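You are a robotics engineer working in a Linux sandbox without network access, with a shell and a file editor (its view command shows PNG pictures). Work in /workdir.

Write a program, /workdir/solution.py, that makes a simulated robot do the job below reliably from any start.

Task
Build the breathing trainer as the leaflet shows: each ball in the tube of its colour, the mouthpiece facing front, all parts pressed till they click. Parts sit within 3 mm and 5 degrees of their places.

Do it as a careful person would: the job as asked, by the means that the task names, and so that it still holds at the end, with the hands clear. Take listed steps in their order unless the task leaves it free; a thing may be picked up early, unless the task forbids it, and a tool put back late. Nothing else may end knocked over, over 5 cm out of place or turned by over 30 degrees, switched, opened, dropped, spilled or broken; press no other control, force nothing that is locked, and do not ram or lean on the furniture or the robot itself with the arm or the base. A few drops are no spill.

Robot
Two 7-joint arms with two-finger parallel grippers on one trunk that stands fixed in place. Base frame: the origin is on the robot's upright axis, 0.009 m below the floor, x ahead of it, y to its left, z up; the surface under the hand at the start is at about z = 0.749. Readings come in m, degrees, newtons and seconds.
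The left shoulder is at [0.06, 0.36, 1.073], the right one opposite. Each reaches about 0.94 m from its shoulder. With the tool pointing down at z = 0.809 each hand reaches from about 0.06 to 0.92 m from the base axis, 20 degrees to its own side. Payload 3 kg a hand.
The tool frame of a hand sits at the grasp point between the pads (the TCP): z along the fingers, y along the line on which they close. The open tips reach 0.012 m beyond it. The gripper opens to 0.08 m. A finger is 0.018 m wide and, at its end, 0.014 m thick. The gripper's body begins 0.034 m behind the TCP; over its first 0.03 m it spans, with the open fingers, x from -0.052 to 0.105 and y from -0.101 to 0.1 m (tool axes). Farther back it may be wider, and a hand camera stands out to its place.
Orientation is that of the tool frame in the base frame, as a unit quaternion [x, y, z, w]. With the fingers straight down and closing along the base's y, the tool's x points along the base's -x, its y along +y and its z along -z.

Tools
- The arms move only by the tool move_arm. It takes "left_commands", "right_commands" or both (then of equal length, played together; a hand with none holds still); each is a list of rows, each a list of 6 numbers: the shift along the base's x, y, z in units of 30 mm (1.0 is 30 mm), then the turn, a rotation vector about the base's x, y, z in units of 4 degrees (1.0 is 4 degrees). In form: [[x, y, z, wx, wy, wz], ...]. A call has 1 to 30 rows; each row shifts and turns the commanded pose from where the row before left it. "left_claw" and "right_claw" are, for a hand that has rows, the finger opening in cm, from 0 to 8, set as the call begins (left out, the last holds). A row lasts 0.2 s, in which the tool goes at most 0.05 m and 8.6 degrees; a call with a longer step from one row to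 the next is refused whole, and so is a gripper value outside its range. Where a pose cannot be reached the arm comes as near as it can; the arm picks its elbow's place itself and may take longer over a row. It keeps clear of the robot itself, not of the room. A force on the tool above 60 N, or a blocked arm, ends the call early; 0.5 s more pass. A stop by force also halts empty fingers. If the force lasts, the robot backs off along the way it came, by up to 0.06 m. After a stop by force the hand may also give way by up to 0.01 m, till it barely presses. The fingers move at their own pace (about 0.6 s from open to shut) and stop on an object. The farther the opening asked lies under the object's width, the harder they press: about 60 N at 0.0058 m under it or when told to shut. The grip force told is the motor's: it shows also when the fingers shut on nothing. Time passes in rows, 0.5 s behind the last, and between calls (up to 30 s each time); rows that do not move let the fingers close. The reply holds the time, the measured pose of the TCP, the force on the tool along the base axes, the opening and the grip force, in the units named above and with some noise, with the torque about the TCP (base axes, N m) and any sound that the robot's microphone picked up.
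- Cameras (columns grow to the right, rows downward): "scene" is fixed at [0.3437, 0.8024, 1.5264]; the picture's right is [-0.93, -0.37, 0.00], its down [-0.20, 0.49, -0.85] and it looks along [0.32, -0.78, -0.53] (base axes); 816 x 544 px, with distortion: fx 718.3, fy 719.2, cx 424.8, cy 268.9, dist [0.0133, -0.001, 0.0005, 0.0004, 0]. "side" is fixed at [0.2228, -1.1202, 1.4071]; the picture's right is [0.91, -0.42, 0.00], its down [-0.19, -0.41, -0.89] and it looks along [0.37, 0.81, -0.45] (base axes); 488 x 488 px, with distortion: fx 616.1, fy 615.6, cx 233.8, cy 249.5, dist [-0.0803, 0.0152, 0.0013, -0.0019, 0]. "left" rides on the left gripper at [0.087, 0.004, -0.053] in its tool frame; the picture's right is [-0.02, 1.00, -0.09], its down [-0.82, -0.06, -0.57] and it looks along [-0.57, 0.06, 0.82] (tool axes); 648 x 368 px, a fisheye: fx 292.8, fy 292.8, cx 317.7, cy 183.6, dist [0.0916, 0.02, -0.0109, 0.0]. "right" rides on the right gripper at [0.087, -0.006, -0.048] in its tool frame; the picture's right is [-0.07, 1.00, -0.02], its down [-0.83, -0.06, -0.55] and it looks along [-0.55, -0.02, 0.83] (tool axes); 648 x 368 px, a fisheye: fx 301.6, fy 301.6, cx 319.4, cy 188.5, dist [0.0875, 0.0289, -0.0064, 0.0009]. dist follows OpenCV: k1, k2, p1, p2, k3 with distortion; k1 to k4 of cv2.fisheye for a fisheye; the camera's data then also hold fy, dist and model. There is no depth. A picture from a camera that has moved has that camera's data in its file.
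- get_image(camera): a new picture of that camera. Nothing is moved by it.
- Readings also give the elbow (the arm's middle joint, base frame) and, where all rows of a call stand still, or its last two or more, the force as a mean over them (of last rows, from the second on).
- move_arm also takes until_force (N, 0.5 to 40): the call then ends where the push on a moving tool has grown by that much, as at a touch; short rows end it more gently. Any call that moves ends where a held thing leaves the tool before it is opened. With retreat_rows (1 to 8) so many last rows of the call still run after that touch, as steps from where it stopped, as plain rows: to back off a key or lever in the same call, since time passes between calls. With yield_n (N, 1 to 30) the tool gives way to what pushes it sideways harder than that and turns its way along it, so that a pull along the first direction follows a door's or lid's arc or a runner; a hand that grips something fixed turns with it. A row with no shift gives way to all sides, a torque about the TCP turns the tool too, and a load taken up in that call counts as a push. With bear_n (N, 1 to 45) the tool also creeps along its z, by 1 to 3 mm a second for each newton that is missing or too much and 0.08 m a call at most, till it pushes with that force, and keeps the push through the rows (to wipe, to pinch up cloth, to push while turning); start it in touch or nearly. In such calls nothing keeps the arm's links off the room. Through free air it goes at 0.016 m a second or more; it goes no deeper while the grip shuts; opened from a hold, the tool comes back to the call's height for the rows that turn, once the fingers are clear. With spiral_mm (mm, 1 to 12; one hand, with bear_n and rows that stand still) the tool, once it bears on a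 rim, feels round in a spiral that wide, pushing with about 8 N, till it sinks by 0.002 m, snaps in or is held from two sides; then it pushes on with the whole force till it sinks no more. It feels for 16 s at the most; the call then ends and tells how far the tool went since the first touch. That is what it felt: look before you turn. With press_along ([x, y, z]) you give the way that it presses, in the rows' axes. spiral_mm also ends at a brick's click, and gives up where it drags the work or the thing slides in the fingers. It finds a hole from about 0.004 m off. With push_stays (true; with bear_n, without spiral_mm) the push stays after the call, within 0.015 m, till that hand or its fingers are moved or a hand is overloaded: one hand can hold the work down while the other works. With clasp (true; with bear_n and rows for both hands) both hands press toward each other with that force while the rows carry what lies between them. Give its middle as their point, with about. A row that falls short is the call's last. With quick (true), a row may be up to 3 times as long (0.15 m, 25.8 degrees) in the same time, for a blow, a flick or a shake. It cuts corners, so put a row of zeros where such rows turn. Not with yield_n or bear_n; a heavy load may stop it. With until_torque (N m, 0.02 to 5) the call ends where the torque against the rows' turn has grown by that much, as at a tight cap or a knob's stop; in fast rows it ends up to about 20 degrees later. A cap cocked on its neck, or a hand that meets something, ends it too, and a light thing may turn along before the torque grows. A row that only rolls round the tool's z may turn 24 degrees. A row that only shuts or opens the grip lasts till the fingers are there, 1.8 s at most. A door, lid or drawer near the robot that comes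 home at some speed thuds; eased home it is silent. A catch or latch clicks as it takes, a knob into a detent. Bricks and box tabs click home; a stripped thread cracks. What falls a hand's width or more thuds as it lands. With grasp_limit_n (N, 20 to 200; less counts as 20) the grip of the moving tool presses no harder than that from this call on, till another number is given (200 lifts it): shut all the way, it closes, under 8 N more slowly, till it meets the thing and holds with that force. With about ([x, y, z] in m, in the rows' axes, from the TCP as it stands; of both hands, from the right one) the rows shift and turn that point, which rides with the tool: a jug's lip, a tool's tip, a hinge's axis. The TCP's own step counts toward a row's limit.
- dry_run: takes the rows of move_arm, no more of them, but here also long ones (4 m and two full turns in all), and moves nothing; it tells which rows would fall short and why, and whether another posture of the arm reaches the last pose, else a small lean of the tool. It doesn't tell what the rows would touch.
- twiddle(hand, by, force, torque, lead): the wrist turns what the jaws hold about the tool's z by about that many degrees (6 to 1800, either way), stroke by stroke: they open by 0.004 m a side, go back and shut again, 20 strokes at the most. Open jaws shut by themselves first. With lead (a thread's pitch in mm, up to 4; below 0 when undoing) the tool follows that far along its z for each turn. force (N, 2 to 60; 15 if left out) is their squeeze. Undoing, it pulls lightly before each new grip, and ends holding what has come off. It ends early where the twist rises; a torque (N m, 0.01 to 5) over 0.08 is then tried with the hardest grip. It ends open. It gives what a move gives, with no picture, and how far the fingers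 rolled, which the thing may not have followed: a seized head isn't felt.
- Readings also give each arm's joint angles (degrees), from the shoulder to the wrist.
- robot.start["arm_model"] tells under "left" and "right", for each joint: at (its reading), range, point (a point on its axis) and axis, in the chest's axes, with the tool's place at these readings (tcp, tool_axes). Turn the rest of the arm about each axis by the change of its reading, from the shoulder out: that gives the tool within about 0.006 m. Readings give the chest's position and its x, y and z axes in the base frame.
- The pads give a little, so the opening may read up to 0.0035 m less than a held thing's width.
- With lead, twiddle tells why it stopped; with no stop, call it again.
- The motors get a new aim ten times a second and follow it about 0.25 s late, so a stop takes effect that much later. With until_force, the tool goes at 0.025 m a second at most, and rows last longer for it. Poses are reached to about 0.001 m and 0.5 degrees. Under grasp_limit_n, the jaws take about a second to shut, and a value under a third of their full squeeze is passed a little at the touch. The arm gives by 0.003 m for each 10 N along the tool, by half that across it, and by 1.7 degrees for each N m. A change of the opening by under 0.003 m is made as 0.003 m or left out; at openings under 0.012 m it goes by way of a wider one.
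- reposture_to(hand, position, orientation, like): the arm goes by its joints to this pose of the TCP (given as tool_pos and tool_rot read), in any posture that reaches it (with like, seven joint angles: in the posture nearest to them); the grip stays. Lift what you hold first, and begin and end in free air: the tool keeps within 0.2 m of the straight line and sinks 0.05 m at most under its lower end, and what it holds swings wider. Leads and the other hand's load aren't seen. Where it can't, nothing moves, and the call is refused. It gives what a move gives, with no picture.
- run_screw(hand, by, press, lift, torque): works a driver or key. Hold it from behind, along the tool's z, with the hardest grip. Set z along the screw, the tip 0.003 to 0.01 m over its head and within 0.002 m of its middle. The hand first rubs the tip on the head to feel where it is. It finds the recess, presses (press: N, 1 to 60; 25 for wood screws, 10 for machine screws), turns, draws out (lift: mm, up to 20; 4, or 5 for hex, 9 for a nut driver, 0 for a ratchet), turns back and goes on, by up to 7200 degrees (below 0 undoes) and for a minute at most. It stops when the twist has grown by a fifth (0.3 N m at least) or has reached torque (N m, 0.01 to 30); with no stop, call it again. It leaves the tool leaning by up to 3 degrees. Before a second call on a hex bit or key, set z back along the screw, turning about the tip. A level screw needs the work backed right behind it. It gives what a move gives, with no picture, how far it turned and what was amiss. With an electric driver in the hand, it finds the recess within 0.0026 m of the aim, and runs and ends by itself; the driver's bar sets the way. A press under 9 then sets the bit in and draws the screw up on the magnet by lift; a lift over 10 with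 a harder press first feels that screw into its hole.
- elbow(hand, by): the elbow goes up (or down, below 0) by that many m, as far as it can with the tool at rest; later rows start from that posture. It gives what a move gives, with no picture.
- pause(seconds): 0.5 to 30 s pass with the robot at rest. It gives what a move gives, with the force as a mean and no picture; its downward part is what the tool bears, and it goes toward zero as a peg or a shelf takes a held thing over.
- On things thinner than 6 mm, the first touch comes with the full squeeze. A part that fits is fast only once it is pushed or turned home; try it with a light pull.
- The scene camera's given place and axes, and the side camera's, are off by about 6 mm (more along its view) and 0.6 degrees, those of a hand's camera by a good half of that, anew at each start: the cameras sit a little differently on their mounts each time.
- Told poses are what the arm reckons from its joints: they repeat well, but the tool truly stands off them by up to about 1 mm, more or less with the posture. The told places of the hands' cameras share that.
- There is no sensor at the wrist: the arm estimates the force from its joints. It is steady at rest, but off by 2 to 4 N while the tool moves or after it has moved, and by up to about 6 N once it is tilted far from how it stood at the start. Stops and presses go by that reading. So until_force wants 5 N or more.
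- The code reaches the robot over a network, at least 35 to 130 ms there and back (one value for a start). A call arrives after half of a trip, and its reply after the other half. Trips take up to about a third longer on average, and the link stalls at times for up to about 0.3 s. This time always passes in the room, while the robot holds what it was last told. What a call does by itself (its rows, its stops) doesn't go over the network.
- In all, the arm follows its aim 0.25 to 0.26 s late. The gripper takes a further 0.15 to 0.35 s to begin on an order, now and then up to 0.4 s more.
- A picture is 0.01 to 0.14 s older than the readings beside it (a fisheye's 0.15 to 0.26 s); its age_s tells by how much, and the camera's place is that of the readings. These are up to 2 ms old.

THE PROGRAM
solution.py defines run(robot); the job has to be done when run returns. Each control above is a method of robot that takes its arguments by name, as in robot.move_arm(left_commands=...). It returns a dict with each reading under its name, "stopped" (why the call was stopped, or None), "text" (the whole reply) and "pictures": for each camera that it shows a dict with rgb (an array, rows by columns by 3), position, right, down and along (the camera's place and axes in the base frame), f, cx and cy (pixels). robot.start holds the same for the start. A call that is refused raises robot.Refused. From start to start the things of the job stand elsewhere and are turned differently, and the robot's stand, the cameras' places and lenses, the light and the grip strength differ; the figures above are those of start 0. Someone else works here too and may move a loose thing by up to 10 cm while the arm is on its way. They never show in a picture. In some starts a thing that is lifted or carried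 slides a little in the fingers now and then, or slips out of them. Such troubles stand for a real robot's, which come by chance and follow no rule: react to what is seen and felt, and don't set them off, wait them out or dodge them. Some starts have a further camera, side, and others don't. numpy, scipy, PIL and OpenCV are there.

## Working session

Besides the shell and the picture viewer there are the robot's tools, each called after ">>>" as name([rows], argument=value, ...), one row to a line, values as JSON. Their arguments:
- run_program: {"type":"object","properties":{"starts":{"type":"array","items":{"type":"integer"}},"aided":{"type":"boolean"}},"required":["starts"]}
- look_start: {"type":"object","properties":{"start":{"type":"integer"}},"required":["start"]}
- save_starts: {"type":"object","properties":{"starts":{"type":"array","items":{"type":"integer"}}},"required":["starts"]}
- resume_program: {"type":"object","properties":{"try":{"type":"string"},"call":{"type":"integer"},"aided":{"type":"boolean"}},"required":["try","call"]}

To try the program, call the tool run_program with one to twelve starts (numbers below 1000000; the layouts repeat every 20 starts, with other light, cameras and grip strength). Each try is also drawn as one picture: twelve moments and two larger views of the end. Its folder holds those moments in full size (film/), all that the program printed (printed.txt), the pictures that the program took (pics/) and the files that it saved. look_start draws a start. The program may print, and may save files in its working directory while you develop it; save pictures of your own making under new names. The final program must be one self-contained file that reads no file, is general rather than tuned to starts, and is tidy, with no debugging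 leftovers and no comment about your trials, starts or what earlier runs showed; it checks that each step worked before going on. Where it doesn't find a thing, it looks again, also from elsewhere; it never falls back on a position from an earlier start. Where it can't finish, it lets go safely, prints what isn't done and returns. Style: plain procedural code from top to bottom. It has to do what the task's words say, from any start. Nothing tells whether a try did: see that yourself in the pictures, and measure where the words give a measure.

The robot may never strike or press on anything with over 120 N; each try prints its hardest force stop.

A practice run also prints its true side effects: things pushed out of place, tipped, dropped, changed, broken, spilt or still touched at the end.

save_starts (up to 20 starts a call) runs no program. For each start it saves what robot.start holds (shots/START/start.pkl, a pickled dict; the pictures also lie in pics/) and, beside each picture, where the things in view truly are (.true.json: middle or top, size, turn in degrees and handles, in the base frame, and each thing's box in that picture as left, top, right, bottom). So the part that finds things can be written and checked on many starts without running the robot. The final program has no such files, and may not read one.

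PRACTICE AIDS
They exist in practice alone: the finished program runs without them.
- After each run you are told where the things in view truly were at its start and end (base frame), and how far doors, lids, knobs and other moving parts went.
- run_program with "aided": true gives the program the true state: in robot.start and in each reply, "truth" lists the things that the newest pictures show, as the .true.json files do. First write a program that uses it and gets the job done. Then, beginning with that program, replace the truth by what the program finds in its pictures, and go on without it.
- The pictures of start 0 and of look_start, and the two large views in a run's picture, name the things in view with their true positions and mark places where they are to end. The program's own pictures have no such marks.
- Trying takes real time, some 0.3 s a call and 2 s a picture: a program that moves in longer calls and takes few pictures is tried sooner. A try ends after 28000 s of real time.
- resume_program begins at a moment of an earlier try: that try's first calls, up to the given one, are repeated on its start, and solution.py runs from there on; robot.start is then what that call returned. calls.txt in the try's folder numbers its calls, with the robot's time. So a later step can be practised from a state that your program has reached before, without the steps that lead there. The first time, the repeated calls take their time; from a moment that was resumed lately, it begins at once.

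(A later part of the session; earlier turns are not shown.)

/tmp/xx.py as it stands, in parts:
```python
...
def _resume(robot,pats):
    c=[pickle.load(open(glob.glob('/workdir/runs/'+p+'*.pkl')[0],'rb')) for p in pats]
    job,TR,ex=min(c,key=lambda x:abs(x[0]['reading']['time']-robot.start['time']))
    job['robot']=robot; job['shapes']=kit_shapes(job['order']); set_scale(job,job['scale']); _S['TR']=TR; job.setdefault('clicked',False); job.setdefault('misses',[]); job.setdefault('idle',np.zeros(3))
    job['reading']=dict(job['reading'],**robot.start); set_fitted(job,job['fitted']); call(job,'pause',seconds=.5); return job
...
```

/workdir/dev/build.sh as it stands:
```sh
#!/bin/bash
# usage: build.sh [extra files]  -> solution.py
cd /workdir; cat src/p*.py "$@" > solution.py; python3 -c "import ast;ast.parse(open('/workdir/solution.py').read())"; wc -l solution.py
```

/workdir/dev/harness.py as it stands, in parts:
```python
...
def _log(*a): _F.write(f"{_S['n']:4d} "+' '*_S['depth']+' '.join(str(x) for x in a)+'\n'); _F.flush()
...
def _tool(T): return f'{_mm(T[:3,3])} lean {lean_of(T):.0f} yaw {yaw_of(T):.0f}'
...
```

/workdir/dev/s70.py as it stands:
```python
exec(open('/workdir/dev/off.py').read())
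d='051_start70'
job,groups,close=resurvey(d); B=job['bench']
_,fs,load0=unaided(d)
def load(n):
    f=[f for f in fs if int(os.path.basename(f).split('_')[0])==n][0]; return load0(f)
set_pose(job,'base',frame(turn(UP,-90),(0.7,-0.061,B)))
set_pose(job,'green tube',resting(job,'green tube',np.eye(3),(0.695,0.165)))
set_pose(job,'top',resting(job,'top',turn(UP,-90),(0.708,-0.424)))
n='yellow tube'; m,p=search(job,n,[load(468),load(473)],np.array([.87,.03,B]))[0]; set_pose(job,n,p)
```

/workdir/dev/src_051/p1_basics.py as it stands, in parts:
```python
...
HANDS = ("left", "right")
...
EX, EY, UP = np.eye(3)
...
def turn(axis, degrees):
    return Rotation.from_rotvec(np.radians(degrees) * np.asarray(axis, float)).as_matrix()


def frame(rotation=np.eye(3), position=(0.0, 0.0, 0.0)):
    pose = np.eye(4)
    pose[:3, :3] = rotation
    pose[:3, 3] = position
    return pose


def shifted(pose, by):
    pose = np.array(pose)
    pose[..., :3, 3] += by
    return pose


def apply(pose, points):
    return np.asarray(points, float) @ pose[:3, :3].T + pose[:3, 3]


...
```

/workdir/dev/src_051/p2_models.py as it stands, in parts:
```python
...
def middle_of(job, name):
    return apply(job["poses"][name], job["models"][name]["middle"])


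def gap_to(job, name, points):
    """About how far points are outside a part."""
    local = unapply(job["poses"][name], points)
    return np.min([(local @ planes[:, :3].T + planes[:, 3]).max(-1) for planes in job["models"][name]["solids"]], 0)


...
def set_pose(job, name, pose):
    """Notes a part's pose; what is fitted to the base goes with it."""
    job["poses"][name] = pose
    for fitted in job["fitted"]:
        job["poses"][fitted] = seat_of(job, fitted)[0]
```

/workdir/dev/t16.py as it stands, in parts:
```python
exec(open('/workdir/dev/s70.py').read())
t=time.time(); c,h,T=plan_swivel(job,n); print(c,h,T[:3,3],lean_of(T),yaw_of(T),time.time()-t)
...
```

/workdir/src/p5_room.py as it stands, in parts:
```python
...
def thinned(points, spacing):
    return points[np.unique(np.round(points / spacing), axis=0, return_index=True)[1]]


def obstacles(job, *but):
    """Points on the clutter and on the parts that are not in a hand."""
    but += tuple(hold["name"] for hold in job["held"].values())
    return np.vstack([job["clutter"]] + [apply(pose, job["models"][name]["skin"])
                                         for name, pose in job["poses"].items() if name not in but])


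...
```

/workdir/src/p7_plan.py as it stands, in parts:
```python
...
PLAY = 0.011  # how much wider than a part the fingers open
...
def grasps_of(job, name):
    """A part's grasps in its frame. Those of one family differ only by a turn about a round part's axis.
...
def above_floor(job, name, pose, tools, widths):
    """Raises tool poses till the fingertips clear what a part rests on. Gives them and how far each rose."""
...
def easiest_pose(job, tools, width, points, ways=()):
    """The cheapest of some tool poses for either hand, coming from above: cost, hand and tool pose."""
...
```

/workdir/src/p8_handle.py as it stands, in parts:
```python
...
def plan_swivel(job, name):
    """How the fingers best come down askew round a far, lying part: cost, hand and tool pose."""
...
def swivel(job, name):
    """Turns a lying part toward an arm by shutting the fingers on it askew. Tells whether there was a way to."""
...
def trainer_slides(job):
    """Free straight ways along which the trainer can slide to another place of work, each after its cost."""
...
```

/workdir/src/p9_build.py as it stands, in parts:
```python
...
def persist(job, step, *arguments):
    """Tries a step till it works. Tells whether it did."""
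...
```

```bash
cd /workdir && cat > dev/t18.py <<'EOF'
exec(open('/workdir/dev/s70.py').read())
pose=job['poses'][n]; print(list(job['poses']))
G=grasps_of(job,n); grasps=pose@G['tool']
skin=apply(pose,job['models'][n]['skin'])
none=np.array([[0.5,0.0,0.0]])
for W in (0.04,0.068,0.078):
  for place in np.unique(grasps[:,:3,3],axis=0):
    out=[]
    for skew in (-55,-45,-35,-25,-15,0,15,25,35,45,55):
        about=frame(turn(UP,skew),place)@frame(position=-place)
        tools=about@grasps[(grasps[:,:3,3]==place).all(1)]
        tools,rise=above_floor(job,n,pose,tools,W-PLAY)
        a=easiest_pose(job,tools[rise<0.007],W,skin)[0]
        b=easiest_pose(job,tools[rise<0.007],W,none)[0]
        c=easiest_pose(job,tools[rise<0.012],W,none)[0]
        d=easiest_pose(job,tools[rise<0.012],W,obstacles(job,n))[0]
        out.append(f"{skew}:{a:.1f}/{b:.1f}/{c:.1f}/{d:.1f}")
    print(W,place,' '.join(out).replace('inf','-'))
EOF
time python3 dev/t18.py; cat src/p2*.py | head -220
```

```text
['base', 'top', 'red tube', 'yellow tube', 'green tube', 'mouthpiece', 'filter', 'red ball', 'yellow ball', 'green ball']
0.04 [ 0.85  -0.008  0.757] -55:-/1.6/1.2/- -45:-/1.4/1.2/- -35:-/1.3/1.3/- -25:-/1.6/1.3/- -15:4.1/2.6/1.7/- 0:-/-/1.6/- 15:-/-/1.8/- 25:-/-/1.8/- 35:-/-/-/- 45:-/-/-/- 55:-/-/-/-
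0.04 [0.859 0.006 0.757] -55:-/2.8/1.4/- -45:-/3.0/1.5/- -35:-/2.9/1.7/- -25:-/3.3/2.4/- -15:4.8/4.3/2.4/- 0:-/-/3.8/- 15:-/-/3.0/- 25:-/-/-/- 35:-/-/-/- 45:-/-/-/- 55:-/-/3.5/-
0.04 [0.871 0.025 0.757] -55:-/-/-/- -45:-/-/-/- -35:-/-/-/- -25:-/-/-/- -15:-/-/-/- 0:-/-/-/- 15:-/-/-/- 25:-/-/-/- 35:-/-/-/- 45:-/-/-/- 55:-/-/4.3/-
0.04 [0.883 0.043 0.757] -55:-/-/-/- -45:-/-/-/- -35:-/-/-/- -25:-/-/-/- -15:-/-/-/- 0:-/-/-/- 15:-/-/-/- 25:-/-/-/- 35:-/-/-/- 45:-/-/-/- 55:-/-/3.6/-
0.068 [ 0.85  -0.008  0.757] -55:-/1.6/1.6/- -45:3.1/1.4/1.4/- -35:2.0/1.3/1.3/- -25:1.8/1.6/1.6/- -15:2.6/2.6/2.6/- 0:-/-/-/- 15:-/-/-/- 25:-/-/-/- 35:-/-/-/- 45:-/-/-/- 55:-/-/-/-
0.068 [0.859 0.006 0.757] -55:-/2.8/2.8/- -45:3.8/3.0/3.0/- -35:2.9/2.9/2.9/- -25:3.3/3.3/3.3/- -15:4.4/4.3/4.3/- 0:-/-/-/- 15:-/-/-/- 25:-/-/-/- 35:-/-/-/- 45:-/-/-/- 55:-/-/-/-
0.068 [0.871 0.025 0.757] -55:-/-/-/- -45:-/-/-/- -35:-/-/-/- -25:-/-/-/- -15:-/-/-/- 0:-/-/-/- 15:-/-/-/- 25:-/-/-/- 35:-/-/-/- 45:-/-/-/- 55:-/-/-/-
0.068 [0.883 0.043 0.757] -55:-/-/-/- -45:-/-/-/- -35:-/-/-/- -25:-/-/-/- -15:-/-/-/- 0:-/-/-/- 15:-/-/-/- 25:-/-/-/- 35:-/-/-/- 45:-/-/-/- 55:-/-/-/-
0.078 [ 0.85  -0.008  0.757] -55:-/1.6/1.6/- -45:2.4/1.4/1.4/- -35:1.5/1.3/1.3/- -25:1.6/1.6/1.6/- -15:2.6/2.6/2.6/- 0:-/-/-/- 15:-/-/-/- 25:-/-/-/- 35:-/-/-/- 45:-/-/-/- 55:-/-/-/-
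0.078 [0.859 0.006 0.757] -55:-/2.8/2.8/- -45:3.1/3.0/3.0/- -35:2.9/2.9/2.9/- -25:3.3/3.3/3.3/- -15:4.4/4.3/4.3/- 0:-/-/-/- 15:-/-/-/- 25:-/-/-/- 35:-/-/-/- 45:-/-/-/- 55:-/-/-/-
0.078 [0.871 0.025 0.757] -55:-/-/-/- -45:-/-/-/- -35:-/-/-/- -25:-/-/-/- -15:-/-/-/- 0:-/-/-/- 15:-/-/-/- 25:-/-/-/- 35:-/-/-/- 45:-/-/-/- 55:-/-/-/-
0.078 [0.883 0.043 0.757] -55:-/-/-/- -45:-/-/-/- -35:-/-/-/- -25:-/-/-/- -15:-/-/-/- 0:-/-/-/- 15:-/-/-/- 25:-/-/-/- 35:-/-/-/- 45:-/-/-/- 55:-/-/-/-


# ---------------------------------------------------------------- part shapes (drawn in mm, at scale 1)

# Hue, its tolerance, and the saturations over which a paint's match rises and falls again.
PAINTS = {
    "red": (0, 13, 0.28, 0.50, 2.0, 3.0),
    "yellow": (47, 9, 0.45, 0.68, 2.0, 3.0),
    "green": (126, 25, 0.22, 0.45, 2.0, 3.0),
    "blue": (206, 12, 0.22, 0.48, 2.0, 3.0),
    "teal": (175, 15, 0.12, 0.28, 0.62, 0.8),
    "orange": (18, 9, 0.24, 0.45, 2.0, 3.0),
    "white": (0, 180, -2.0, -1.0, 0.10, 0.30),
    "clear": (0, 180, -2.0, -1.0, 0.07, 0.19),
    "dark": (0, 180, -2.0, -1.0, 0.35, 0.6),
}
PAINT = {name: k for k, name in enumerate(PAINTS)}
PAINT_TABLE = np.array(list(PAINTS.values()), np.float32)
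SMOOTH, CREASE, PRINT = range(3)

PITCH, ROW_Y, POST_Y, PORT_Y = 43.0, 14.2, 43.2, -35.6  # places on the base; its front is -y
DECK, POST_TOP, PORT_TOP = 24.0, 115.0, 38.0
TUBE_RADIUS, TUBE_LENGTH, BALL_RADIUS, FILTER_HEIGHT = 14.5, 105.0, 10.5, 48.0
SEATS = {"tube": (ROW_Y, 10.0, 14.0), "ball": (ROW_Y, 20.5, 105.0), "top": (ROW_Y + 10.0, 107.0, 8.0),
         "filter": (PORT_Y, DECK, 14.0), "mouthpiece": (PORT_Y, 58.0, 14.0)}  # y, z and depth
SPOUT = frame(turn(EX, 55.0), (0.0, 0.0, 24.6))


def circle(radius, z, x=0.0, y=0.0, count=32):
    a = np.arange(count) * 2 * np.pi / count
    return np.stack([x + radius * np.cos(a), y + radius * np.sin(a), np.full(count, z)], 1)


def lathe(profile, x=0.0, y=0.0):
    return np.vstack([circle(radius, z, x, y) for radius, z in profile])


def sphere(radius, z):
    a = np.radians(np.arange(-82.5, 83, 15))
    return lathe(zip(1.005 * radius * np.cos(a), z + 1.005 * radius * np.sin(a)))


def slab(length, width, height, radius=8.0):
    a = np.radians([90 * corner + 22.5 * k for corner in range(4) for k in range(5)])
    x = np.repeat([1, -1, -1, 1], 5) * (length / 2 - radius) + radius * np.cos(a)
    y = np.repeat([1, 1, -1, -1], 5) * (width / 2 - radius) + radius * np.sin(a)
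    return np.vstack([np.stack([x, y, np.full(20, z)], 1) for z in (0.0, height)])


def spout_oval(half_width, half_height, along):
    return apply(SPOUT, circle(1.0, along) * [half_width, half_height, 1.0])


def strokes(a, b, face1, face2, outward, kind, paint):
    """Cuts edges into short strokes that can be looked for in a picture."""
    count = np.ceil(np.linalg.norm(b - a, axis=1) / 1.6).astype(int)
    edge = np.repeat(np.arange(len(a)), count)
    index = np.arange(len(edge)) - np.repeat(np.cumsum(count) - count, count)
    step = (b - a)[edge] / count[edge, None]
    return {"at": a[edge] + step * (index[:, None] + 0.5), "step": step, "face1": face1[edge],
            "face2": face2[edge], "outward": outward[edge], "kind": kind[edge],
            "paint": np.full(len(edge), PAINT[paint])}


def solid(points, paint, sharpest=180):
    """A convex piece: its edges, its bounding planes and points on its skin."""
    hull = ConvexHull(points)
    normals = hull.equations[:, :3]
    face, neighbour = np.repeat(np.arange(len(normals)), 3), hull.neighbors.ravel()
    a, b = (points[hull.simplices[:, order].ravel()] for order in ([1, 2, 0], [2, 0, 1]))
    bend = angle_between(normals[face], normals[neighbour])
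    real = (face < neighbour) & (bend > 0.1) & (bend < sharpest)
    face1, face2 = normals[face[real]], normals[neighbour[real]]
    edges = strokes(a[real], b[real], face1, face2, face1 + face2, np.where(bend[real] > 36, CREASE, SMOOTH), paint)
    shares = np.array([(i, j, 40 - i - j) for i in range(41) for j in range(41 - i)]) / 40
    skin = (shares @ points[hull.simplices]).reshape(-1, 3)
    kept = np.unique(np.round(skin / 3.5), axis=0, return_index=True)[1]
    return {"edges": edges, "planes": np.unique(hull.equations.round(5), axis=0), "corners": points,
            "skin": skin[kept], "normals": normals[kept // len(shares)], "paint": paint}


def printed(points, paint, normal=UP, hole=False):
    """A closed outline on a flat face, painted inside (outside for a hole)."""
    ahead, normals = np.roll(points, -1, 0), np.tile(normal, (len(points), 1))
    outward = ((points + ahead) / 2 - points.mean(0)) * (-1 if hole else 1)
    return {"edges": strokes(points, ahead, normals, normals, outward, np.full(len(points), PRINT), paint)}


def hoop(z, outward, paint, facing):
    """A border of a tube's band, seen from outside (facing 1) or through the wall (facing -1)."""
    points, normals = circle(TUBE_RADIUS + 0.1, z), circle(facing, 0)
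    return {"edges": strokes(points, np.roll(points, -1, 0), normals, normals, circle(0, outward),
                             np.full(len(points), PRINT), paint)}


def patch(piece, count=60):
    """Some of a piece's skin, to be checked for its paint."""
    chosen = np.random.default_rng(0).permutation(len(piece["skin"]))[:count]
    return piece["skin"][chosen], piece["normals"][chosen], piece["paint"]


def flat_patch(points, paint):
    return points, np.tile(UP, (len(points), 1)), paint


def shape(kind, pieces, patches, beacon, rests, round_about_z=False):
    """beacon: paint, place and radius of what shows from afar. rests: what points up as the part lies."""
    solids = [piece for piece in pieces if "planes" in piece]
    corners = np.vstack([piece["corners"] for piece in solids])
    middle = (corners.min(0) + corners.max(0)) / 2
    model = {key: np.concatenate([piece["edges"][key] for piece in pieces]) for key in pieces[0]["edges"]}
    return dict(model, type=kind, corners=corners, middle=middle, patches=patches, beacon=beacon,
                radius=np.linalg.norm(corners - middle, axis=1).max(), rests=unit(rests), round=round_about_z,
                skin=np.vstack([piece["skin"] for piece in solids]),
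                solids=[piece["planes"] for piece in solids],
                opaque=[piece["planes"] for piece in solids if piece["paint"] != "clear"])


def base_shape(order):
    pieces = [solid(slab(140, 112, DECK), "blue"),
              solid(lathe([(6, DECK), (6, POST_TOP - 1.5), (4.5, POST_TOP)], 0, POST_Y), "blue"),
              solid(lathe([(10.9, DECK), (10.9, PORT_TOP - 1.8), (9.1, PORT_TOP)], 0, PORT_Y), "blue"),
              printed(circle(8.1, PORT_TOP, 0, PORT_Y), "dark")]
    patches = [patch(pieces[0], 150), patch(pieces[1], 30)]
    for k, colour in enumerate(order):
        x = (k - 1) * PITCH
        pieces += [printed(circle(20.3, DECK + 0.1, x, ROW_Y), colour),
                   printed(circle(16.3, DECK + 0.1, x, ROW_Y), colour, hole=True)]
        patches.append(flat_patch(circle(18.3, DECK, x, ROW_Y, 16), colour))
    return shape("base", pieces, patches, ("blue", (0, 0, DECK), 60), [UP])


def top_shape(order):
    pieces = [solid(slab(128, 58, 18), "blue"), printed(circle(8, 0, 0, 19), "blue", -UP)]
    patches = [patch(pieces[0], 150)]
    for k, colour in enumerate(order):
        middle = np.array([(k - 1) * PITCH, -11.5, 18.1])
        arrow = circle(11.5, 0, count=3) @ turn(UP, -90).T
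        pieces += [printed(middle + arrow, colour), printed(circle(16.5, 0, middle[0], -10), "blue", -UP)]
        patches.append(flat_patch(middle + 0.4 * arrow, colour))
    return shape("top", pieces, patches, ("blue", (0, 0, 12), 35), [UP, -UP])


def tube_shape(colour):
    band = solid(lathe([(TUBE_RADIUS + 0.1, 65.5), (TUBE_RADIUS + 0.1, 87.4)]), colour, 36)
    wall = solid(lathe([(TUBE_RADIUS - 0.3, 0), (TUBE_RADIUS - 0.3, TUBE_LENGTH)]), "clear")
    hoops = [hoop(z, outward, paint, facing)
             for z, outward in ((65.5, -1), (87.4, 1)) for paint, facing in ((colour, 1), ("clear", -1))]
    return shape("tube", [band, wall] + hoops, [patch(band), patch(wall)], (colour, (0, 0, 76.5), 14), [UP, EX, -UP], True)


def ball_shape(colour):
    piece = solid(sphere(BALL_RADIUS, 0), colour)
    return shape("ball", [piece], [patch(piece)], (colour, (0, 0, 0), 11), [UP], True)


def filter_shape():
    pieces = [solid(lathe([(24.1, 23), (24.1, 27)]), "orange"),
              solid(lathe([(14.3, 16), (24, 20), (24, 30), (11, 34)]), "white"),
              solid(lathe([(11, 34), (11, FILTER_HEIGHT - 1.5), (9.7, FILTER_HEIGHT)]), "white"),
              solid(lathe([(14.3, 0), (14.3, 20)]), "white"),
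              printed(circle(8.8, FILTER_HEIGHT), "white", hole=True)]
    patches = [(circle(24, 25), circle(1, 0), "orange"), patch(pieces[1]), patch(pieces[2], 20)]
    return shape("filter", pieces, patches, ("white", (0, 0, 28), 20), [UP, (0.9, 0, 0.44), (0.8, 0, -0.6), -UP], True)


def mouthpiece_shape():
    pieces = [solid(lathe([(14.3, 0), (14.3, 18), (11.5, 20.3)]), "teal"),
              solid(sphere(10.5, 23), "teal"),
              solid(np.vstack([spout_oval(9.9, 8.4, 0), spout_oval(12.6, 8.8, 14), spout_oval(13.9, 9.2, 30)]), "teal"),
              solid(np.vstack([spout_oval(14.7, 10.3, 29.5), spout_oval(14.7, 10.3, 32)]), "teal"),
              printed(spout_oval(11.8, 7.8, 32), "teal", SPOUT[:3, 2]),
              printed(circle(12.3, 0), "teal", -UP)]
    on_back = [turn(SPOUT[:3, 2], roll) @ turn(EX, 142) @ UP for roll in (0, -25, 25, -55, 55, -90, 90)]
    return shape("mouthpiece", pieces, [patch(pieces[k], 50) for k in (0, 2, 3)], ("teal", (0, -8, 25), 20), [UP] + on_back)


def scaled(model, scale):
    """A shape in metres, at this kit's size."""
    k = scale / 1000
    result = dict(model, **{key: model[key] * k for key in ("at", "step", "corners", "middle", "radius", "skin")})
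    for key in ("solids", "opaque"):
        result[key] = [planes * [1, 1, 1, k] for planes in model[key]]
    result["screens"] = result["opaque"]
    result["patches"] = [(points * k, normals, paint) for points, normals, paint in model["patches"]]
    paint, place, radius = model["beacon"]
    result["beacon"] = (paint, np.array(place) * k, radius * k)
    return result


def kit_shapes(order):
    """order: the sockets' colours from left to right."""
    shapes = {"base": base_shape(order), "top": top_shape(order)}
    shapes.update({colour + " tube": tube_shape(colour) for colour in COLOURS})
    shapes.update({"mouthpiece": mouthpiece_shape(), "filter": filter_shape()})
    shapes.update({colour + " ball": ball_shape(colour) for colour in COLOURS})
    return shapes


def set_scale(job, scale):
    job["scale"] = scale
    job["models"] = {name: scaled(model, scale) for name, model in job["shapes"].items()}


def set_fitted(job, names, unproven=()):
    """Notes what is fitted to the base. From now on it is seen as part of the base; unproven parts only hide it."""
    base = scaled(job["shapes"]["base"], job["scale"])
    job["fitted"] = list(dict.fromkeys([*names, *unproven]))
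    set_pose(job, "base", job["poses"]["base"])
    for name in job["fitted"]:
        model, seat = job["models"][name], unapply(job["poses"]["base"], job["poses"][name][:3, 3])
        base["screens"] = base["screens"] + [planes @ frame(position=-seat) for planes in model["opaque"]]
        if name not in unproven and "ball" not in name:
            for key in ("at", "step", "face1", "face2", "outward", "kind", "paint"):
                base[key] = np.concatenate([base[key], model[key] + seat if key == "at" else model[key]])
            base["patches"] += [(points + seat, normals, paint) for points, normals, paint in model["patches"]
                                if paint != "clear"]
    job["models"]["base"] = base


real	0m12.063s
user	0m12.118s
sys	0m0.128s
```

```bash
cd /workdir && cat > dev/t18.py <<'EOF'
exec(open('/workdir/dev/s70.py').read())
for k,p in job['poses'].items(): print(k, middle_of(job,k))
skin = thinned(apply(job["poses"][n], job["models"][n]["skin"]), 0.008)
print({o: round(gap_to(job, o, skin).min(),3) for o in job["poses"]})
t=time.time()
for cost, way in trainer_slides(job):
    moved = dict(job, poses=dict(job["poses"]))
    set_pose(moved, "base", shifted(job["poses"]["base"], way))
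    print(way, round(cost,1), plan_swivel(moved,n)[:2])
print(time.time()-t)
for k in job['poses']:
    if k!=n:
        moved = dict(job, poses={a:b for a,b in job["poses"].items() if a!=k}); print('without',k,plan_swivel(moved,n)[:2])
print('no clutter',plan_swivel(dict(job,clutter=np.zeros((1,3))),n)[:2])
EOF
time python3 dev/t18.py; cat runs/051_start70/printed.txt | head -30
```

```text
base [ 0.7   -0.061  0.799]
top [ 0.708 -0.424  0.752]
red tube [0.681 0.058 0.793]
yellow tube [0.871 0.024 0.757]
green tube [0.695 0.165 0.794]
mouthpiece [ 0.657 -0.329  0.752]
filter [ 0.6   -0.259  0.764]
red ball [ 0.781 -0.304  0.759]
yellow ball [ 0.772 -0.236  0.763]
green ball [ 0.788 -0.35   0.76 ]
{'base': 0.078, 'top': 0.355, 'red tube': 0.153, 'yellow tube': -0.012, 'green tube': 0.196, 'mouthpiece': 0.338, 'filter': 0.316, 'red ball': 0.278, 'yellow ball': 0.216, 'green ball': 0.321}
[-0.04  -0.089  0.   ] 7.7 (inf, None)
[-0.01  -0.089  0.   ] 5.2 (2.2962644102248673, 'right')
[-0.01  -0.039  0.   ] 3.5 (inf, None)
[-0.01   0.011  0.   ] 2.7 (inf, None)
[ 0.02  -0.039  0.   ] 3.7 (inf, None)
[0.02  0.011 0.   ] 2.8 (inf, None)
8.10152792930603
without base (1.773213853035551, 'right')
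without top (inf, None)
without red tube (inf, None)
without green tube (inf, None)
without mouthpiece (inf, None)
without filter (inf, None)
without red ball (inf, None)
without yellow ball (inf, None)
without green ball (inf, None)
no clutter (inf, None)
Setback: the yellow tube is no longer where it was.
Setback: there is no way to get at the yellow tube.
Setback: there is no way to get at the yellow tube.
Setback: there is no way to get at the yellow tube.
Setback: there is no way to get at the yellow tube.
Setback: there is no way to get at the yellow tube.
Setback: there is no way to get at the yellow tube.
Setback: there is no way to get at the yellow tube.
Setback: there is no way to get at the yellow tube.
Not done: yellow tube, red tube, green tube, yellow ball, red ball, green ball, top, filter, mouthpiece.
real	0m25.655s
user	0m25.714s
sys	0m0.144s
```

```bash
cd /workdir && cat dev/harness.py && dev/build.sh dev/harness.py
```

```text
# ======== DEV HARNESS
import pickle,time,traceback
np.set_printoptions(legacy='1.25')
TN={'base':'trainer base','top':'trainer top','filter':'breath filter','mouthpiece':'mouthpiece',**{c+' tube':c+' banded tube' for c in COLOURS},**{c+' ball':c+' ball' for c in COLOURS}}
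_S=dict(n=0,TR={},job=None,depth=0,k=0); _F=open('trace.txt','w')
def _log(*a): _F.write(f"{_S['n']:4d} "+' '*_S['depth']+' '.join(str(x) for x in a)+'\n'); _F.flush()
def _mm(v): return '('+' '.join(f'{1000*x:.1f}' for x in v)+')'
def _err(job,name):
    t=_S['TR'].get(TN[name])
    if not t or name not in job['poses']: return ''
    p=job['poses'][name]; s=f"err{_mm(middle_of(job,name)-t['centre'])}"
    if 'ball' not in name: s+=f" tilt {angle_between(p[:3,2],UP):.0f}/{t['tilt']}"
    if not job['models'][name]['round']: s+=f" yaw {heading(p[:3,0]):.0f}/{t['yaw']:.0f}"
    return s+(f" age{_S['n']-t['n']}" if _S['n']-t['n']>3 else '')
def _dump(job,tag,*extra):
    pickle.dump(({k:v for k,v in job.items() if k not in('robot','shapes','models')},_S['TR'],extra),open(f"d{_S['n']:04d}_{tag.replace(' ','_')}.pkl",'wb'))
_call=call
def call(job,control,**a):
    _S['job']=job; _S['n']+=1
    if _S['n']>2000 or _S['k']>10: _S['n']=_S['k']=0; raise GeneratorExit('abort')
    r=_call(job,control,**a)
    for t in r.get('truth',[]) if control=='get_image' else []: _S['TR'][t['name']]=dict(t,n=_S['n'])
    h='left' if 'left_commands' in a else 'right'
    if r.get('heard'): _log('heard',r['heard'],[round(force_on(job,h)[2]) for h in HANDS])
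    if r.get('stopped'): _log('stopped',r['stopped'][11:80],_mm(tool_pose(job,h)[:3,3]))
    if control=='reposture_to' or 'spiral_mm' in a: _log('!!',control,'spiral' if 'spiral_mm' in a else '')
    if control=='dry_run' and 'fall short' in r['text']: _log('dry',r['text'][:200].replace('\n',' '),joint_angles(job,h))
    return r
def _wrap(fn,before=None,after=None):
    f=globals()[fn]
    def g(job,*a,**k):
        t=time.process_time()
        if before: _log(fn,before(job,*a))
        _S['depth']+=1
        try: r=f(job,*a,**k)
        except Exception as e:
            if not hasattr(e,'seen'): e.seen=1; _S['k']+=1; _log('!! EXC in',fn,repr(e)[:200],[x.name for x in traceback.extract_tb(e.__traceback__)][1:6]); _dump(job,'exc')
            raise
        finally: _S['depth']-=1
        if after: _log(fn,'->',after(job,r,*a),f'[{time.process_time()-t:.0f}s]' if time.process_time()-t>4 else '')
        return r
    globals()[fn]=g
def _tool(T): return f'{_mm(T[:3,3])} lean {lean_of(T):.0f} yaw {yaw_of(T):.0f}'
for _f in('bring_base','free_hands'): _wrap(_f,lambda job:'')
_wrap('slide_trainer',lambda job,s:'!! '+str(len(s)))
_wrap('keep_off_edge',None,lambda job,r:round(edge_gap(job,job['poses']['base']),3))
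_wrap('swivel',None,lambda job,r,n:f'!! {n} {r}' if r else 'no')
for _f in('move_aside','make_room','drag','grip_in_place','stand_up','fit_part','hand_over','put_down'): _wrap(_f,lambda job,n,*a:n)
_wrap('pick')
_wrap('calibrate_on_base',None,lambda job,r,a:[round(agreement(job,'base',job['poses']['base'],[v]),2) for v in r])
_wrap('survey',None,lambda job,r:(_dump(job,'survey'),f"scale {job['scale']:.3f}/{_S['TR'].get('trainer base',{'size':[0]})['size'][0]/.14:.3f} {job['order']} {_err(job,'base')} missing {[n for n in TN if n not in job['poses']]}")[1])
_wrap('feel_bench',lambda job:round(job['bench'],4),lambda job,r:f"{r} {job['bench']:.4f} {_S['TR'].get('trainer base',{}).get('foot_top_z')}")
_wrap('inspect',None,lambda job,r,n,l:(_dump(job,'inspect '+n,n,r),f"{n} {r[0]:.2f} at {_mm(r[1][:3,3])} tilt {angle_between(r[1][:3,2],UP):.0f} {_err(dict(job,poses={n:r[1]}),n)}")[1])
_wrap('plan_route',None,lambda job,r,n,g,m,*a:(_dump(job,'plan '+n,n,g,m),f"{n} "+(f"{r['cost']:.1f} {r['hand']} handover={bool(r['onward'])} at{_mm(r['grasp'][:3,3])} {_tool(job['poses'][n]@r['grasp'])}" if r else 'NONE'))[1])
_slid=slid_pose
def slid_pose(job,h,v):
    r=_slid(job,h,v); _S['slid']=r[0]; _dump(job,'hold '+job['held'][h]['name'],job['held'][h]['name'],h,v); return r
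def _hold(job,r,h,v):
    n=job['held'][h]['name']; return f"{n} {agreement(job,n,job['poses'][n],v):.2f} w{opening(job,h)*1000:.1f} f{job['reading'][h+'_grasp_force']:.0f} {_err(job,n)} v{len(v)} slid {_S.pop('slid',0):.2f} {'ALARM' if r else ''}"
_wrap('measure_hold',None,_hold)
_wrap('peek',None,lambda job,r,*a:len(r))
_wrap('check_base',None,lambda job,r,h,v:f"{agreement(job,'base',job['poses']['base'],v):.2f} n{sum(len(e['points']) for e in edges_in(job,v,'base',job['poses']['base'],2))} {_err(job,'base')}")
_wrap('search_tumbled',None,lambda job,r,n,*a:[round(x[0],2) for x in r[:2]])
_wrap('line_up',None,lambda job,r,h,*a:h+_tool(r))
_wrap('press',None,lambda job,r,h,l,lo,*a:f"limit {l:.0f} above lowest {1000*(tool_pose(job,h)[2,3]-lo):.1f} f {force_on(job,h)[2]:.0f}")
_wrap('insert',None,lambda job,r,*a:job['clicked'])
_wrap('press_home',None,lambda job,r,*a:job['clicked'])
_vt=view_trainer
def view_trainer(job,n):
    v=_S['v']=_vt(job,n); _dump(job,'seated '+n,n,v); return v
_wrap('seen_in_seat',None,lambda job,r,n:f"!! {n} NOT SEATED {_err(job,n)}" if r is None else f"{n} {agreement(job,n,r,_S['v']):.2f} off{_mm(unapply(job['poses'][n],r[:3,3]))} {angle_between(r[:3,2],UP):.0f} askew {wrap(heading(r[:3,0])-heading(job['poses']['base'][:3,0])):.1f} {_err(job,n)}")
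_run=run
def run(robot):
    t=time.process_time()
    try: _run(robot)
    except GeneratorExit: print('ABORTED')
    job=_S['job']
    if 'truth' in robot.start:
        call(job,'get_image',camera='scene'); b=_S['TR']['trainer base']; set_scale(job,b['size'][0]/.14)
        set_pose(job,'base',frame(turn(UP,b['yaw']),b['centre'][:2]+[b['foot_top_z'][0]]))
        _log('FINAL',*[n.replace(' ','')[:7]+_err(job,n)[3:] for n in job['fitted']])
    _log('cpu',round(time.process_time()-t))
2423 solution.py
```

>>> run_program(starts=[70], aided=true)

```text
start 70: the program ran to its end; ended at 1487 s after 968 calls; force stops 0; side effects: none; picture: runs/052_start70/film.png
truly, at the start (base frame, m): trainer base middle [0.775, -0.081, 0.797], turned 162.0 degrees; red ball middle [0.78, -0.304, 0.759], turned -60.0 degrees; yellow ball middle [0.771, -0.236, 0.762], turned 36.0 degrees; green ball middle [0.787, -0.351, 0.759], turned 175.0 degrees; red banded tube middle [0.679, 0.058, 0.792], turned -77.0 degrees; yellow banded tube middle [0.867, 0.09, 0.755], turned 35.0 degrees; green banded tube middle [0.771, 0.128, 0.792], turned -83.0 degrees; trainer top middle [0.639, -0.091, 0.749], turned -94.0 degrees; breath filter middle [0.598, -0.26, 0.764], turned 100.0 degrees; mouthpiece middle [0.655, -0.329, 0.753], turned -116.0 degrees; white dust cap middle [0.647, 0.259, 0.749], turned -112.0 degrees; blue eye cup middle [0.664, 0.346, 0.762], turned -72.0 degrees; blue dust cap middle [0.748, 0.252, 0.749], turned -77.0 degrees; ball holder middle [0.78, -0.304, 0.746], turned -82.0 degrees; grooved post middle [0.865, 0.323, 0.834], turned -102.0 degrees; white eye cup middle [0.784, 0.393, 0.762], turned -46.0 degrees
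truly, at the end (base frame, m): trainer base middle [0.708, -0.062, 0.797], turned -90.0 degrees; red ball middle [0.722, -0.019, 0.761], turned -90.0 degrees; yellow ball middle [0.722, -0.062, 0.761], turned 136.0 degrees; green ball middle [0.722, -0.104, 0.761], turned 177.0 degrees; red banded tube middle [0.722, -0.019, 0.802], turned -137.0 degrees; yellow banded tube middle [0.722, -0.062, 0.802], turned -11.0 degrees; green banded tube middle [0.722, -0.104, 0.802], turned -103.0 degrees; trainer top middle [0.732, -0.062, 0.856], turned -90.0 degrees; breath filter middle [0.672, -0.062, 0.788], turned -119.0 degrees; mouthpiece middle [0.664, -0.061, 0.824], turned -91.0 degrees; burn gel box middle [0.582, -0.579, 0.755], turned -137.0 degrees; cold pack box middle [0.696, -0.585, 0.76], turned -95.0 degrees; brown carton left bottom flap middle [0.608, -0.702, 0.749], turned to 0.0 degrees (shut 90.0, open 0.0); brown carton front bottom flap middle [0.582, -0.726, 0.742], turned to 0.0 degrees (shut 90.0, open 0.0); brown carton left wall middle [0.672, -0.758, 0.749], turned to 2.0 degrees (shut 90.0, open 0.0); brown carton back bottom flap middle [0.484, -0.839, 0.751], turned to 0.0 degrees (shut 90.0, open 0.0)
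truly, parts that move: brown carton left bottom flap turns from 90 (shut) to 0 (open) degrees: 0 at the start, 0 to 0 on the way, 0 at the end; brown carton front bottom flap turns from 90 (shut) to 0 (open) degrees: 0 at the start, 0 to 0 on the way, 0 at the end; brown carton left wall turns from 90 (shut) to 0 (open) degrees: 2 at the start, 2 to 2 on the way, 2 at the end; brown carton back bottom flap turns from 90 (shut) to 0 (open) degrees: 0 at the start, 0 to 0 on the way, 0 at the end
Setback: the top is no longer where it was.
The breathing trainer is built.
```

```bash
cd /workdir && cat dev/x_res.py dev/res.sh; tail -5 runs/051_start70/calls.txt; sed -n 455,480p runs/051_start70/calls.txt | cut -c1-120
```

```text
import glob
def _resume(robot,pats):
    c=[pickle.load(open(glob.glob('/workdir/runs/'+p+'*.pkl')[0],'rb')) for p in pats]
    job,TR,ex=min(c,key=lambda x:abs(x[0]['reading']['time']-robot.start['time']))
    job['robot']=robot; job['shapes']=kit_shapes(job['order']); set_scale(job,job['scale']); _S['TR']=TR; job.setdefault('clicked',False); job.setdefault('misses',[]); job.setdefault('idle',np.zeros(3))
    job['reading']=dict(job['reading'],**robot.start); set_fitted(job,job['fitted']); call(job,'pause',seconds=.5); return job
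def _run(robot):
    job=_resume(robot,PATS); left,middle,right=job['order']
    if not job['fitted']: persist(job,bring_base)
    for n in [c+k for k in(' tube',' ball') for c in(middle,left,right)]+['top','filter','mouthpiece']:
        if n not in job['fitted']:
            if not persist(job,fit_part,n): print('FAILED',n); break
            if ONE: break
    persist(job,free_hands)
#!/bin/bash
# dev/res.sh ONE pat...   builds a resume version
cd /workdir; one=$1; shift; (cat dev/harness.py dev/x_res.py; echo "ONE=$one; PATS='$*'.split()") > /tmp/xx.py; dev/build.sh /tmp/xx.py
667 1131.8 s move_arm
668 1132.0 s dry_run
669 1138.6 s move_arm
670 1139.4 s move_arm
671 1140.2 s move_arm
455 754.4 s pause
456 754.5 s get_image
457 757.3 s dry_run
458 761.1 s move_arm
459 762.6 s move_arm
460 764.0 s pause
461 764.0 s get_image
462 764.2 s dry_run
463 769.8 s move_arm
464 770.5 s move_arm
465 771.9 s pause
466 772.0 s get_image
467 775.3 s dry_run
468 776.5 s move_arm
469 777.3 s move_arm
470 778.7 s pause
471 778.8 s get_image
472 778.9 s dry_run
473 784.5 s move_arm
474 785.3 s move_arm
475 786.6 s pause
476 786.7 s get_image
477 791.7 s pause
478 793.0 s move_arm
479 793.2 s dry_run
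480 799.8 s move_arm
```

```bash
cd /workdir && cat > dev/x_fresh.py <<'EOF'

_run0=_run
def _run(robot):
    pics={}
    for h in HANDS:
        r=robot.get_image(camera=h); pics.update(r['pictures'])
    s=dict(pickle.load(open('/workdir/shots/0/start.pkl','rb')),**robot.start)
    s['pictures']=pics
    robot.start=s
    _run0(robot)
EOF
ls shots | tr '\n' ' '; cat dev/harness.py dev/x_fresh.py > /tmp/xx.py; dev/build.sh /tmp/xx.py
```

```text
0 1 10 11 12 13 14 15 16 17 18 19 2 20 21 22 23 24 25 26 27 28 29 3 30 31 32 33 34 35 36 37 38 39 4 40 41 42 43 44 45 46 47 48 49 5 50 51 52 53 54 55 56 57 58 59 6 7 8 9 2433 solution.py
```

>>> resume_program(try="051_start70", call=671, aided=true)

```text
start 70: the program ran to its end; ended at 2389 s after 803 calls; force stops 0; side effects: none; picture: runs/053_start70/film.png
truly, at the start (base frame, m): trainer base middle [0.775, -0.081, 0.797], turned 162.0 degrees; red ball middle [0.78, -0.304, 0.759], turned -60.0 degrees; yellow ball middle [0.771, -0.236, 0.762], turned 36.0 degrees; green ball middle [0.787, -0.351, 0.759], turned 175.0 degrees; red banded tube middle [0.679, 0.058, 0.792], turned -77.0 degrees; yellow banded tube middle [0.867, 0.09, 0.755], turned 35.0 degrees; green banded tube middle [0.771, 0.128, 0.792], turned -83.0 degrees; trainer top middle [0.639, -0.091, 0.749], turned -94.0 degrees; breath filter middle [0.598, -0.26, 0.764], turned 100.0 degrees; mouthpiece middle [0.655, -0.329, 0.753], turned -116.0 degrees; white dust cap middle [0.647, 0.259, 0.749], turned -112.0 degrees; blue eye cup middle [0.664, 0.346, 0.762], turned -72.0 degrees; blue dust cap middle [0.748, 0.252, 0.749], turned -77.0 degrees; ball holder middle [0.78, -0.304, 0.746], turned -82.0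 degrees; grooved post middle [0.865, 0.323, 0.834], turned -102.0 degrees; white eye cup middle [0.784, 0.393, 0.762], turned -46.0 degrees
truly, at the end (base frame, m): trainer base middle [0.694, -0.15, 0.797], turned -90.0 degrees; red ball middle [0.707, -0.108, 0.761], turned -150.0 degrees; yellow ball middle [0.707, -0.151, 0.761], turned -143.0 degrees; green ball middle [0.708, -0.193, 0.761], turned 94.0 degrees; red banded tube middle [0.707, -0.108, 0.802], turned -86.0 degrees; yellow banded tube middle [0.708, -0.15, 0.802], turned -4.0 degrees; green banded tube middle [0.708, -0.193, 0.802], turned -114.0 degrees; trainer top middle [0.718, -0.15, 0.856], turned -90.0 degrees; breath filter middle [0.658, -0.15, 0.788], turned 21.0 degrees; mouthpiece middle [0.65, -0.15, 0.824], turned -90.0 degrees; burn gel box middle [0.582, -0.579, 0.755], turned -137.0 degrees; cold pack box middle [0.696, -0.585, 0.76], turned -95.0 degrees; brown carton left bottom flap middle [0.608, -0.702, 0.749], turned to 0.0 degrees (shut 90.0, open 0.0); top sign middle [0.71, 0.53, 0.763], turned -57.0 degrees; brown carton front bottom flap middle [0.582, -0.726, 0.742], turned to 0.0 degrees (shut 90.0, open 0.0); brown carton left wall middle [0.672, -0.758, 0.749], turned to 2.0 degrees (shut 90.0, open 0.0)
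truly, parts that move: brown carton left bottom flap turns from 90 (shut) to 0 (open) degrees: 0 at the start, 0 to 0 on the way, 0 at the end; brown carton front bottom flap turns from 90 (shut) to 0 (open) degrees: 0 at the start, 0 to 0 on the way, 0 at the end; brown carton left wall turns from 90 (shut) to 0 (open) degrees: 2 at the start, 2 to 2 on the way, 2 at the end
The breathing trainer is built.
```

```bash
cd /workdir && cut -c1-190 runs/053_start70/trace.txt | head -60
```

```text
  64  !! reposture_to 
 125  feel_bench 0.7402
 130   stopped row 13 (right hand): the force on the tool changed by as much as was  (683.9 -208.1 752.9)
 131  feel_bench -> True 0.7409 [0.74, 0.854] 
 191  calibrate_on_base -> [0.81, 0.63, 0.83, 0.76, 0.87, 0.59, 0.58, 0.61, 0.8, 0.84] [6s]
 191 survey -> scale 0.989/0.993 ('red', 'yellow', 'green') err(-0.2 -0.1 0.8) tilt 0/0 yaw -89/-90 missing [] [49s]
 191 bring_base 
 191 keep_off_edge -> 0.077 
 191 fit_part yellow tube
 201  inspect -> yellow tube 0.83 at (898.9 68.6 756.0) tilt 90 err(-0.6 0.2 1.0) tilt 90/90 
 201  plan_route -> yellow tube NONE 
 201  stand_up yellow tube
 201   plan_route -> yellow tube NONE 
 201  move_aside yellow tube
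 211   inspect -> yellow tube 0.81 at (898.9 68.6 756.1) tilt 90 err(-0.7 0.3 1.0) tilt 90/90 
 211   plan_route -> yellow tube NONE 
 211   drag yellow tube
 211   swivel -> no 
 211  make_room yellow tube
 211   slide_trainer !! 4
 221    inspect -> base 0.74 at (699.6 -60.3 741.0) tilt 0 err(-0.5 0.7 0.9) tilt 0/0 yaw -90/-90 
 221    grip_in_place base
 221     plan_route -> base 0.0 right handover=False at(-0.0 42.7 93.0) (742.2 -60.1 834.0) lean 0 yaw 90 
 243    inspect -> base 0.80 at (690.6 -148.8 741.1) tilt 0 err(-0.4 0.2 1.0) tilt 0/0 yaw -90/-90 
 253  inspect -> yellow tube 0.80 at (899.2 68.4 755.9) tilt 90 err(-0.6 0.2 0.8) tilt 90/90 
 253  plan_route -> yellow tube 5.9 right handover=False at(9.4 0.0 91.0) (848.8 -7.3 765.2) lean 25 yaw 59 
 266   measure_hold -> yellow tube 0.57 w27.4 f43 err(-0.2 -0.4 1.5) tilt 90/90 v1 slid 0.66  
 272    measure_hold -> yellow tube 0.44 w27.4 f43 err(-1.6 1.1 0.6) tilt 0/1 v1 slid 0.33  
 272    check_base -> 0.70 n181 err(-1.3 0.9 0.5) tilt 0/0 yaw -90/-90 
 274   line_up -> right(696.3 -142.9 840.7) lean 70 yaw 145 
 279    heard snap [0, 19]
 283   press -> limit 43 above lowest 3.8 f 4 
 287  insert -> True 
 298  seen_in_seat -> yellow tube 0.69 off(0.2 0.2 1.1) 0 askew 0.0 err(-0.5 0.0 1.0) tilt 0/0 
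 298 keep_off_edge -> 0.078 
 298 fit_part red tube
 308  inspect -> red tube 0.70 at (679.0 58.0 741.6) tilt 0 err(0.0 0.1 1.5) tilt 0/0 
 308  plan_route -> red tube 0.0 right handover=False at(0.0 0.0 91.0) (679.0 58.1 832.5) lean 0 yaw 120 [4s]
 321   measure_hold -> red tube 0.82 w28.1 f43 err(-0.3 0.3 1.5) tilt 1/0 v1 slid 0.81  
 326    measure_hold -> red tube 0.77 w28.1 f43 err(-0.3 0.4 1.3) tilt 0/0 v1 slid 0.76  
 326    check_base -> 0.68 n787 err(-0.4 -0.1 0.9) tilt 0/0 yaw -90/-90 
 328   line_up -> right(705.5 -107.2 841.9) lean 0 yaw 110 
 329   stopped row 11 (right hand): the force on the tool changed by as much as was  (705.5 -106.7 843.9)
 334    heard snap [2, 15]
 338   press -> limit 43 above lowest 4.4 f 2 
 341  insert -> True 
 352  seen_in_seat -> red tube 0.74 off(-0.2 -0.1 0.9) 0 askew 0.0 err(0.3 0.1 1.3) tilt 0/0 
 352 keep_off_edge -> 0.079 
 352 fit_part green tube
 357   !! reposture_to 
 368  inspect -> green tube 0.74 at (696.1 164.8 740.4) tilt 0 err(1.0 -0.2 0.4) tilt 0/0 
 368  plan_route -> green tube 0.2 right handover=False at(0.0 0.0 91.0) (696.0 164.8 831.4) lean 10 yaw 45 
 385   measure_hold -> green tube 0.64 w28.4 f43 err(-0.1 0.7 0.2) tilt 0/0 v1 slid 0.67  
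 391    measure_hold -> green tube 0.67 w28.4 f43 err(0.0 1.5 0.0) tilt 0/0 v1 slid 0.53  
 391    check_base -> 0.66 n821 err(-0.3 0.2 1.5) tilt 0/0 yaw -90/-90 
 393   line_up -> right(706.9 -193.2 843.0) lean 10 yaw 105 
 399    heard snap [0, 16]
 403   press -> limit 43 above lowest 2.7 f 0 
 406  insert -> True 
 417  seen_in_seat -> green tube 0.71 off(0.0 0.3 0.1) 0 askew 0.0 err(-0.5 0.3 1.7) tilt 0/0 
```

View /workdir/runs/053_start70/film.png

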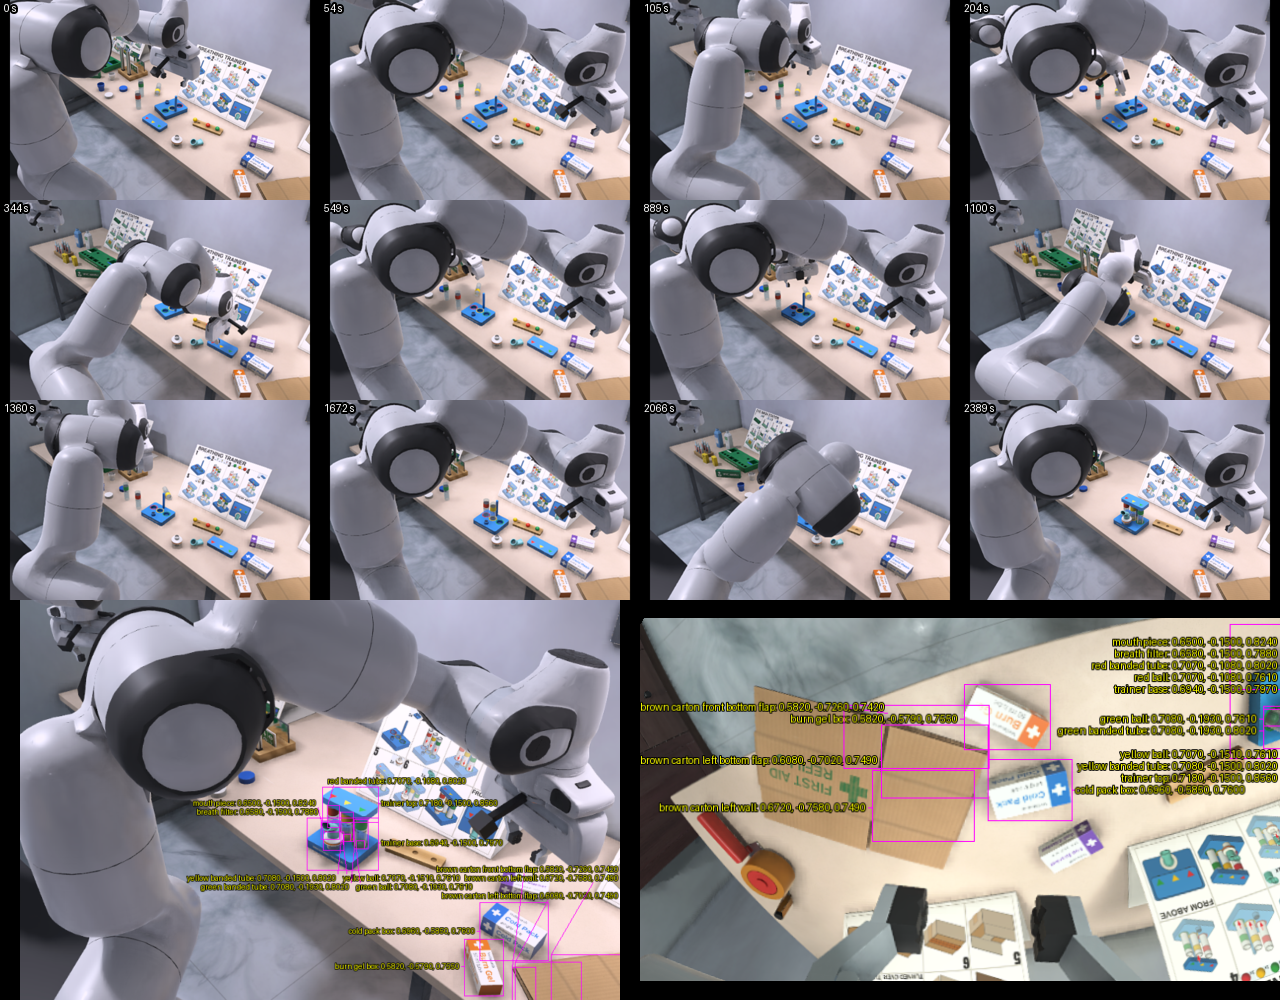

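```bash
cd /workdir && ls runs/053_start70/ | grep d025; python3 - <<'EOF'
import pickle,glob
j=pickle.load(open(glob.glob('/workdir/runs/053_start70/d0253_plan*')[0],'rb'))[0]; print(j['reading']['time'])
EOF
sed -n '922,930p' runs/053_start70/calls.txt; head -3 runs/053_start70/calls.txt
(cat dev/harness.py dev/x_res.py; cat <<'EOF'
PATS=['053_start70/d0253_plan']
def _run(robot):
    job=_resume(robot,PATS); n='yellow tube'
    c,h,T=plan_swivel(job,n); _log(c,h,_tool(T))
    swivel(job,n)
    persist(job,fit_part,n)
    persist(job,free_hands)
EOF
) > /tmp/xx.py; dev/build.sh /tmp/xx.py
```

```text
d0253_inspect_yellow_tube.pkl
d0253_plan_yellow_tube.pkl
1517.2
922 1510.6 s dry_run
923 1515.0 s move_arm
924 1515.8 s move_arm
925 1517.2 s pause
926 1517.2 s get_image
927 1522.0 s move_arm
928 1522.2 s dry_run
929 1524.5 s move_arm
930 1525.8 s move_arm
1 2.6 s dry_run
2 8.2 s move_arm
3 8.9 s move_arm
2446 solution.py
```

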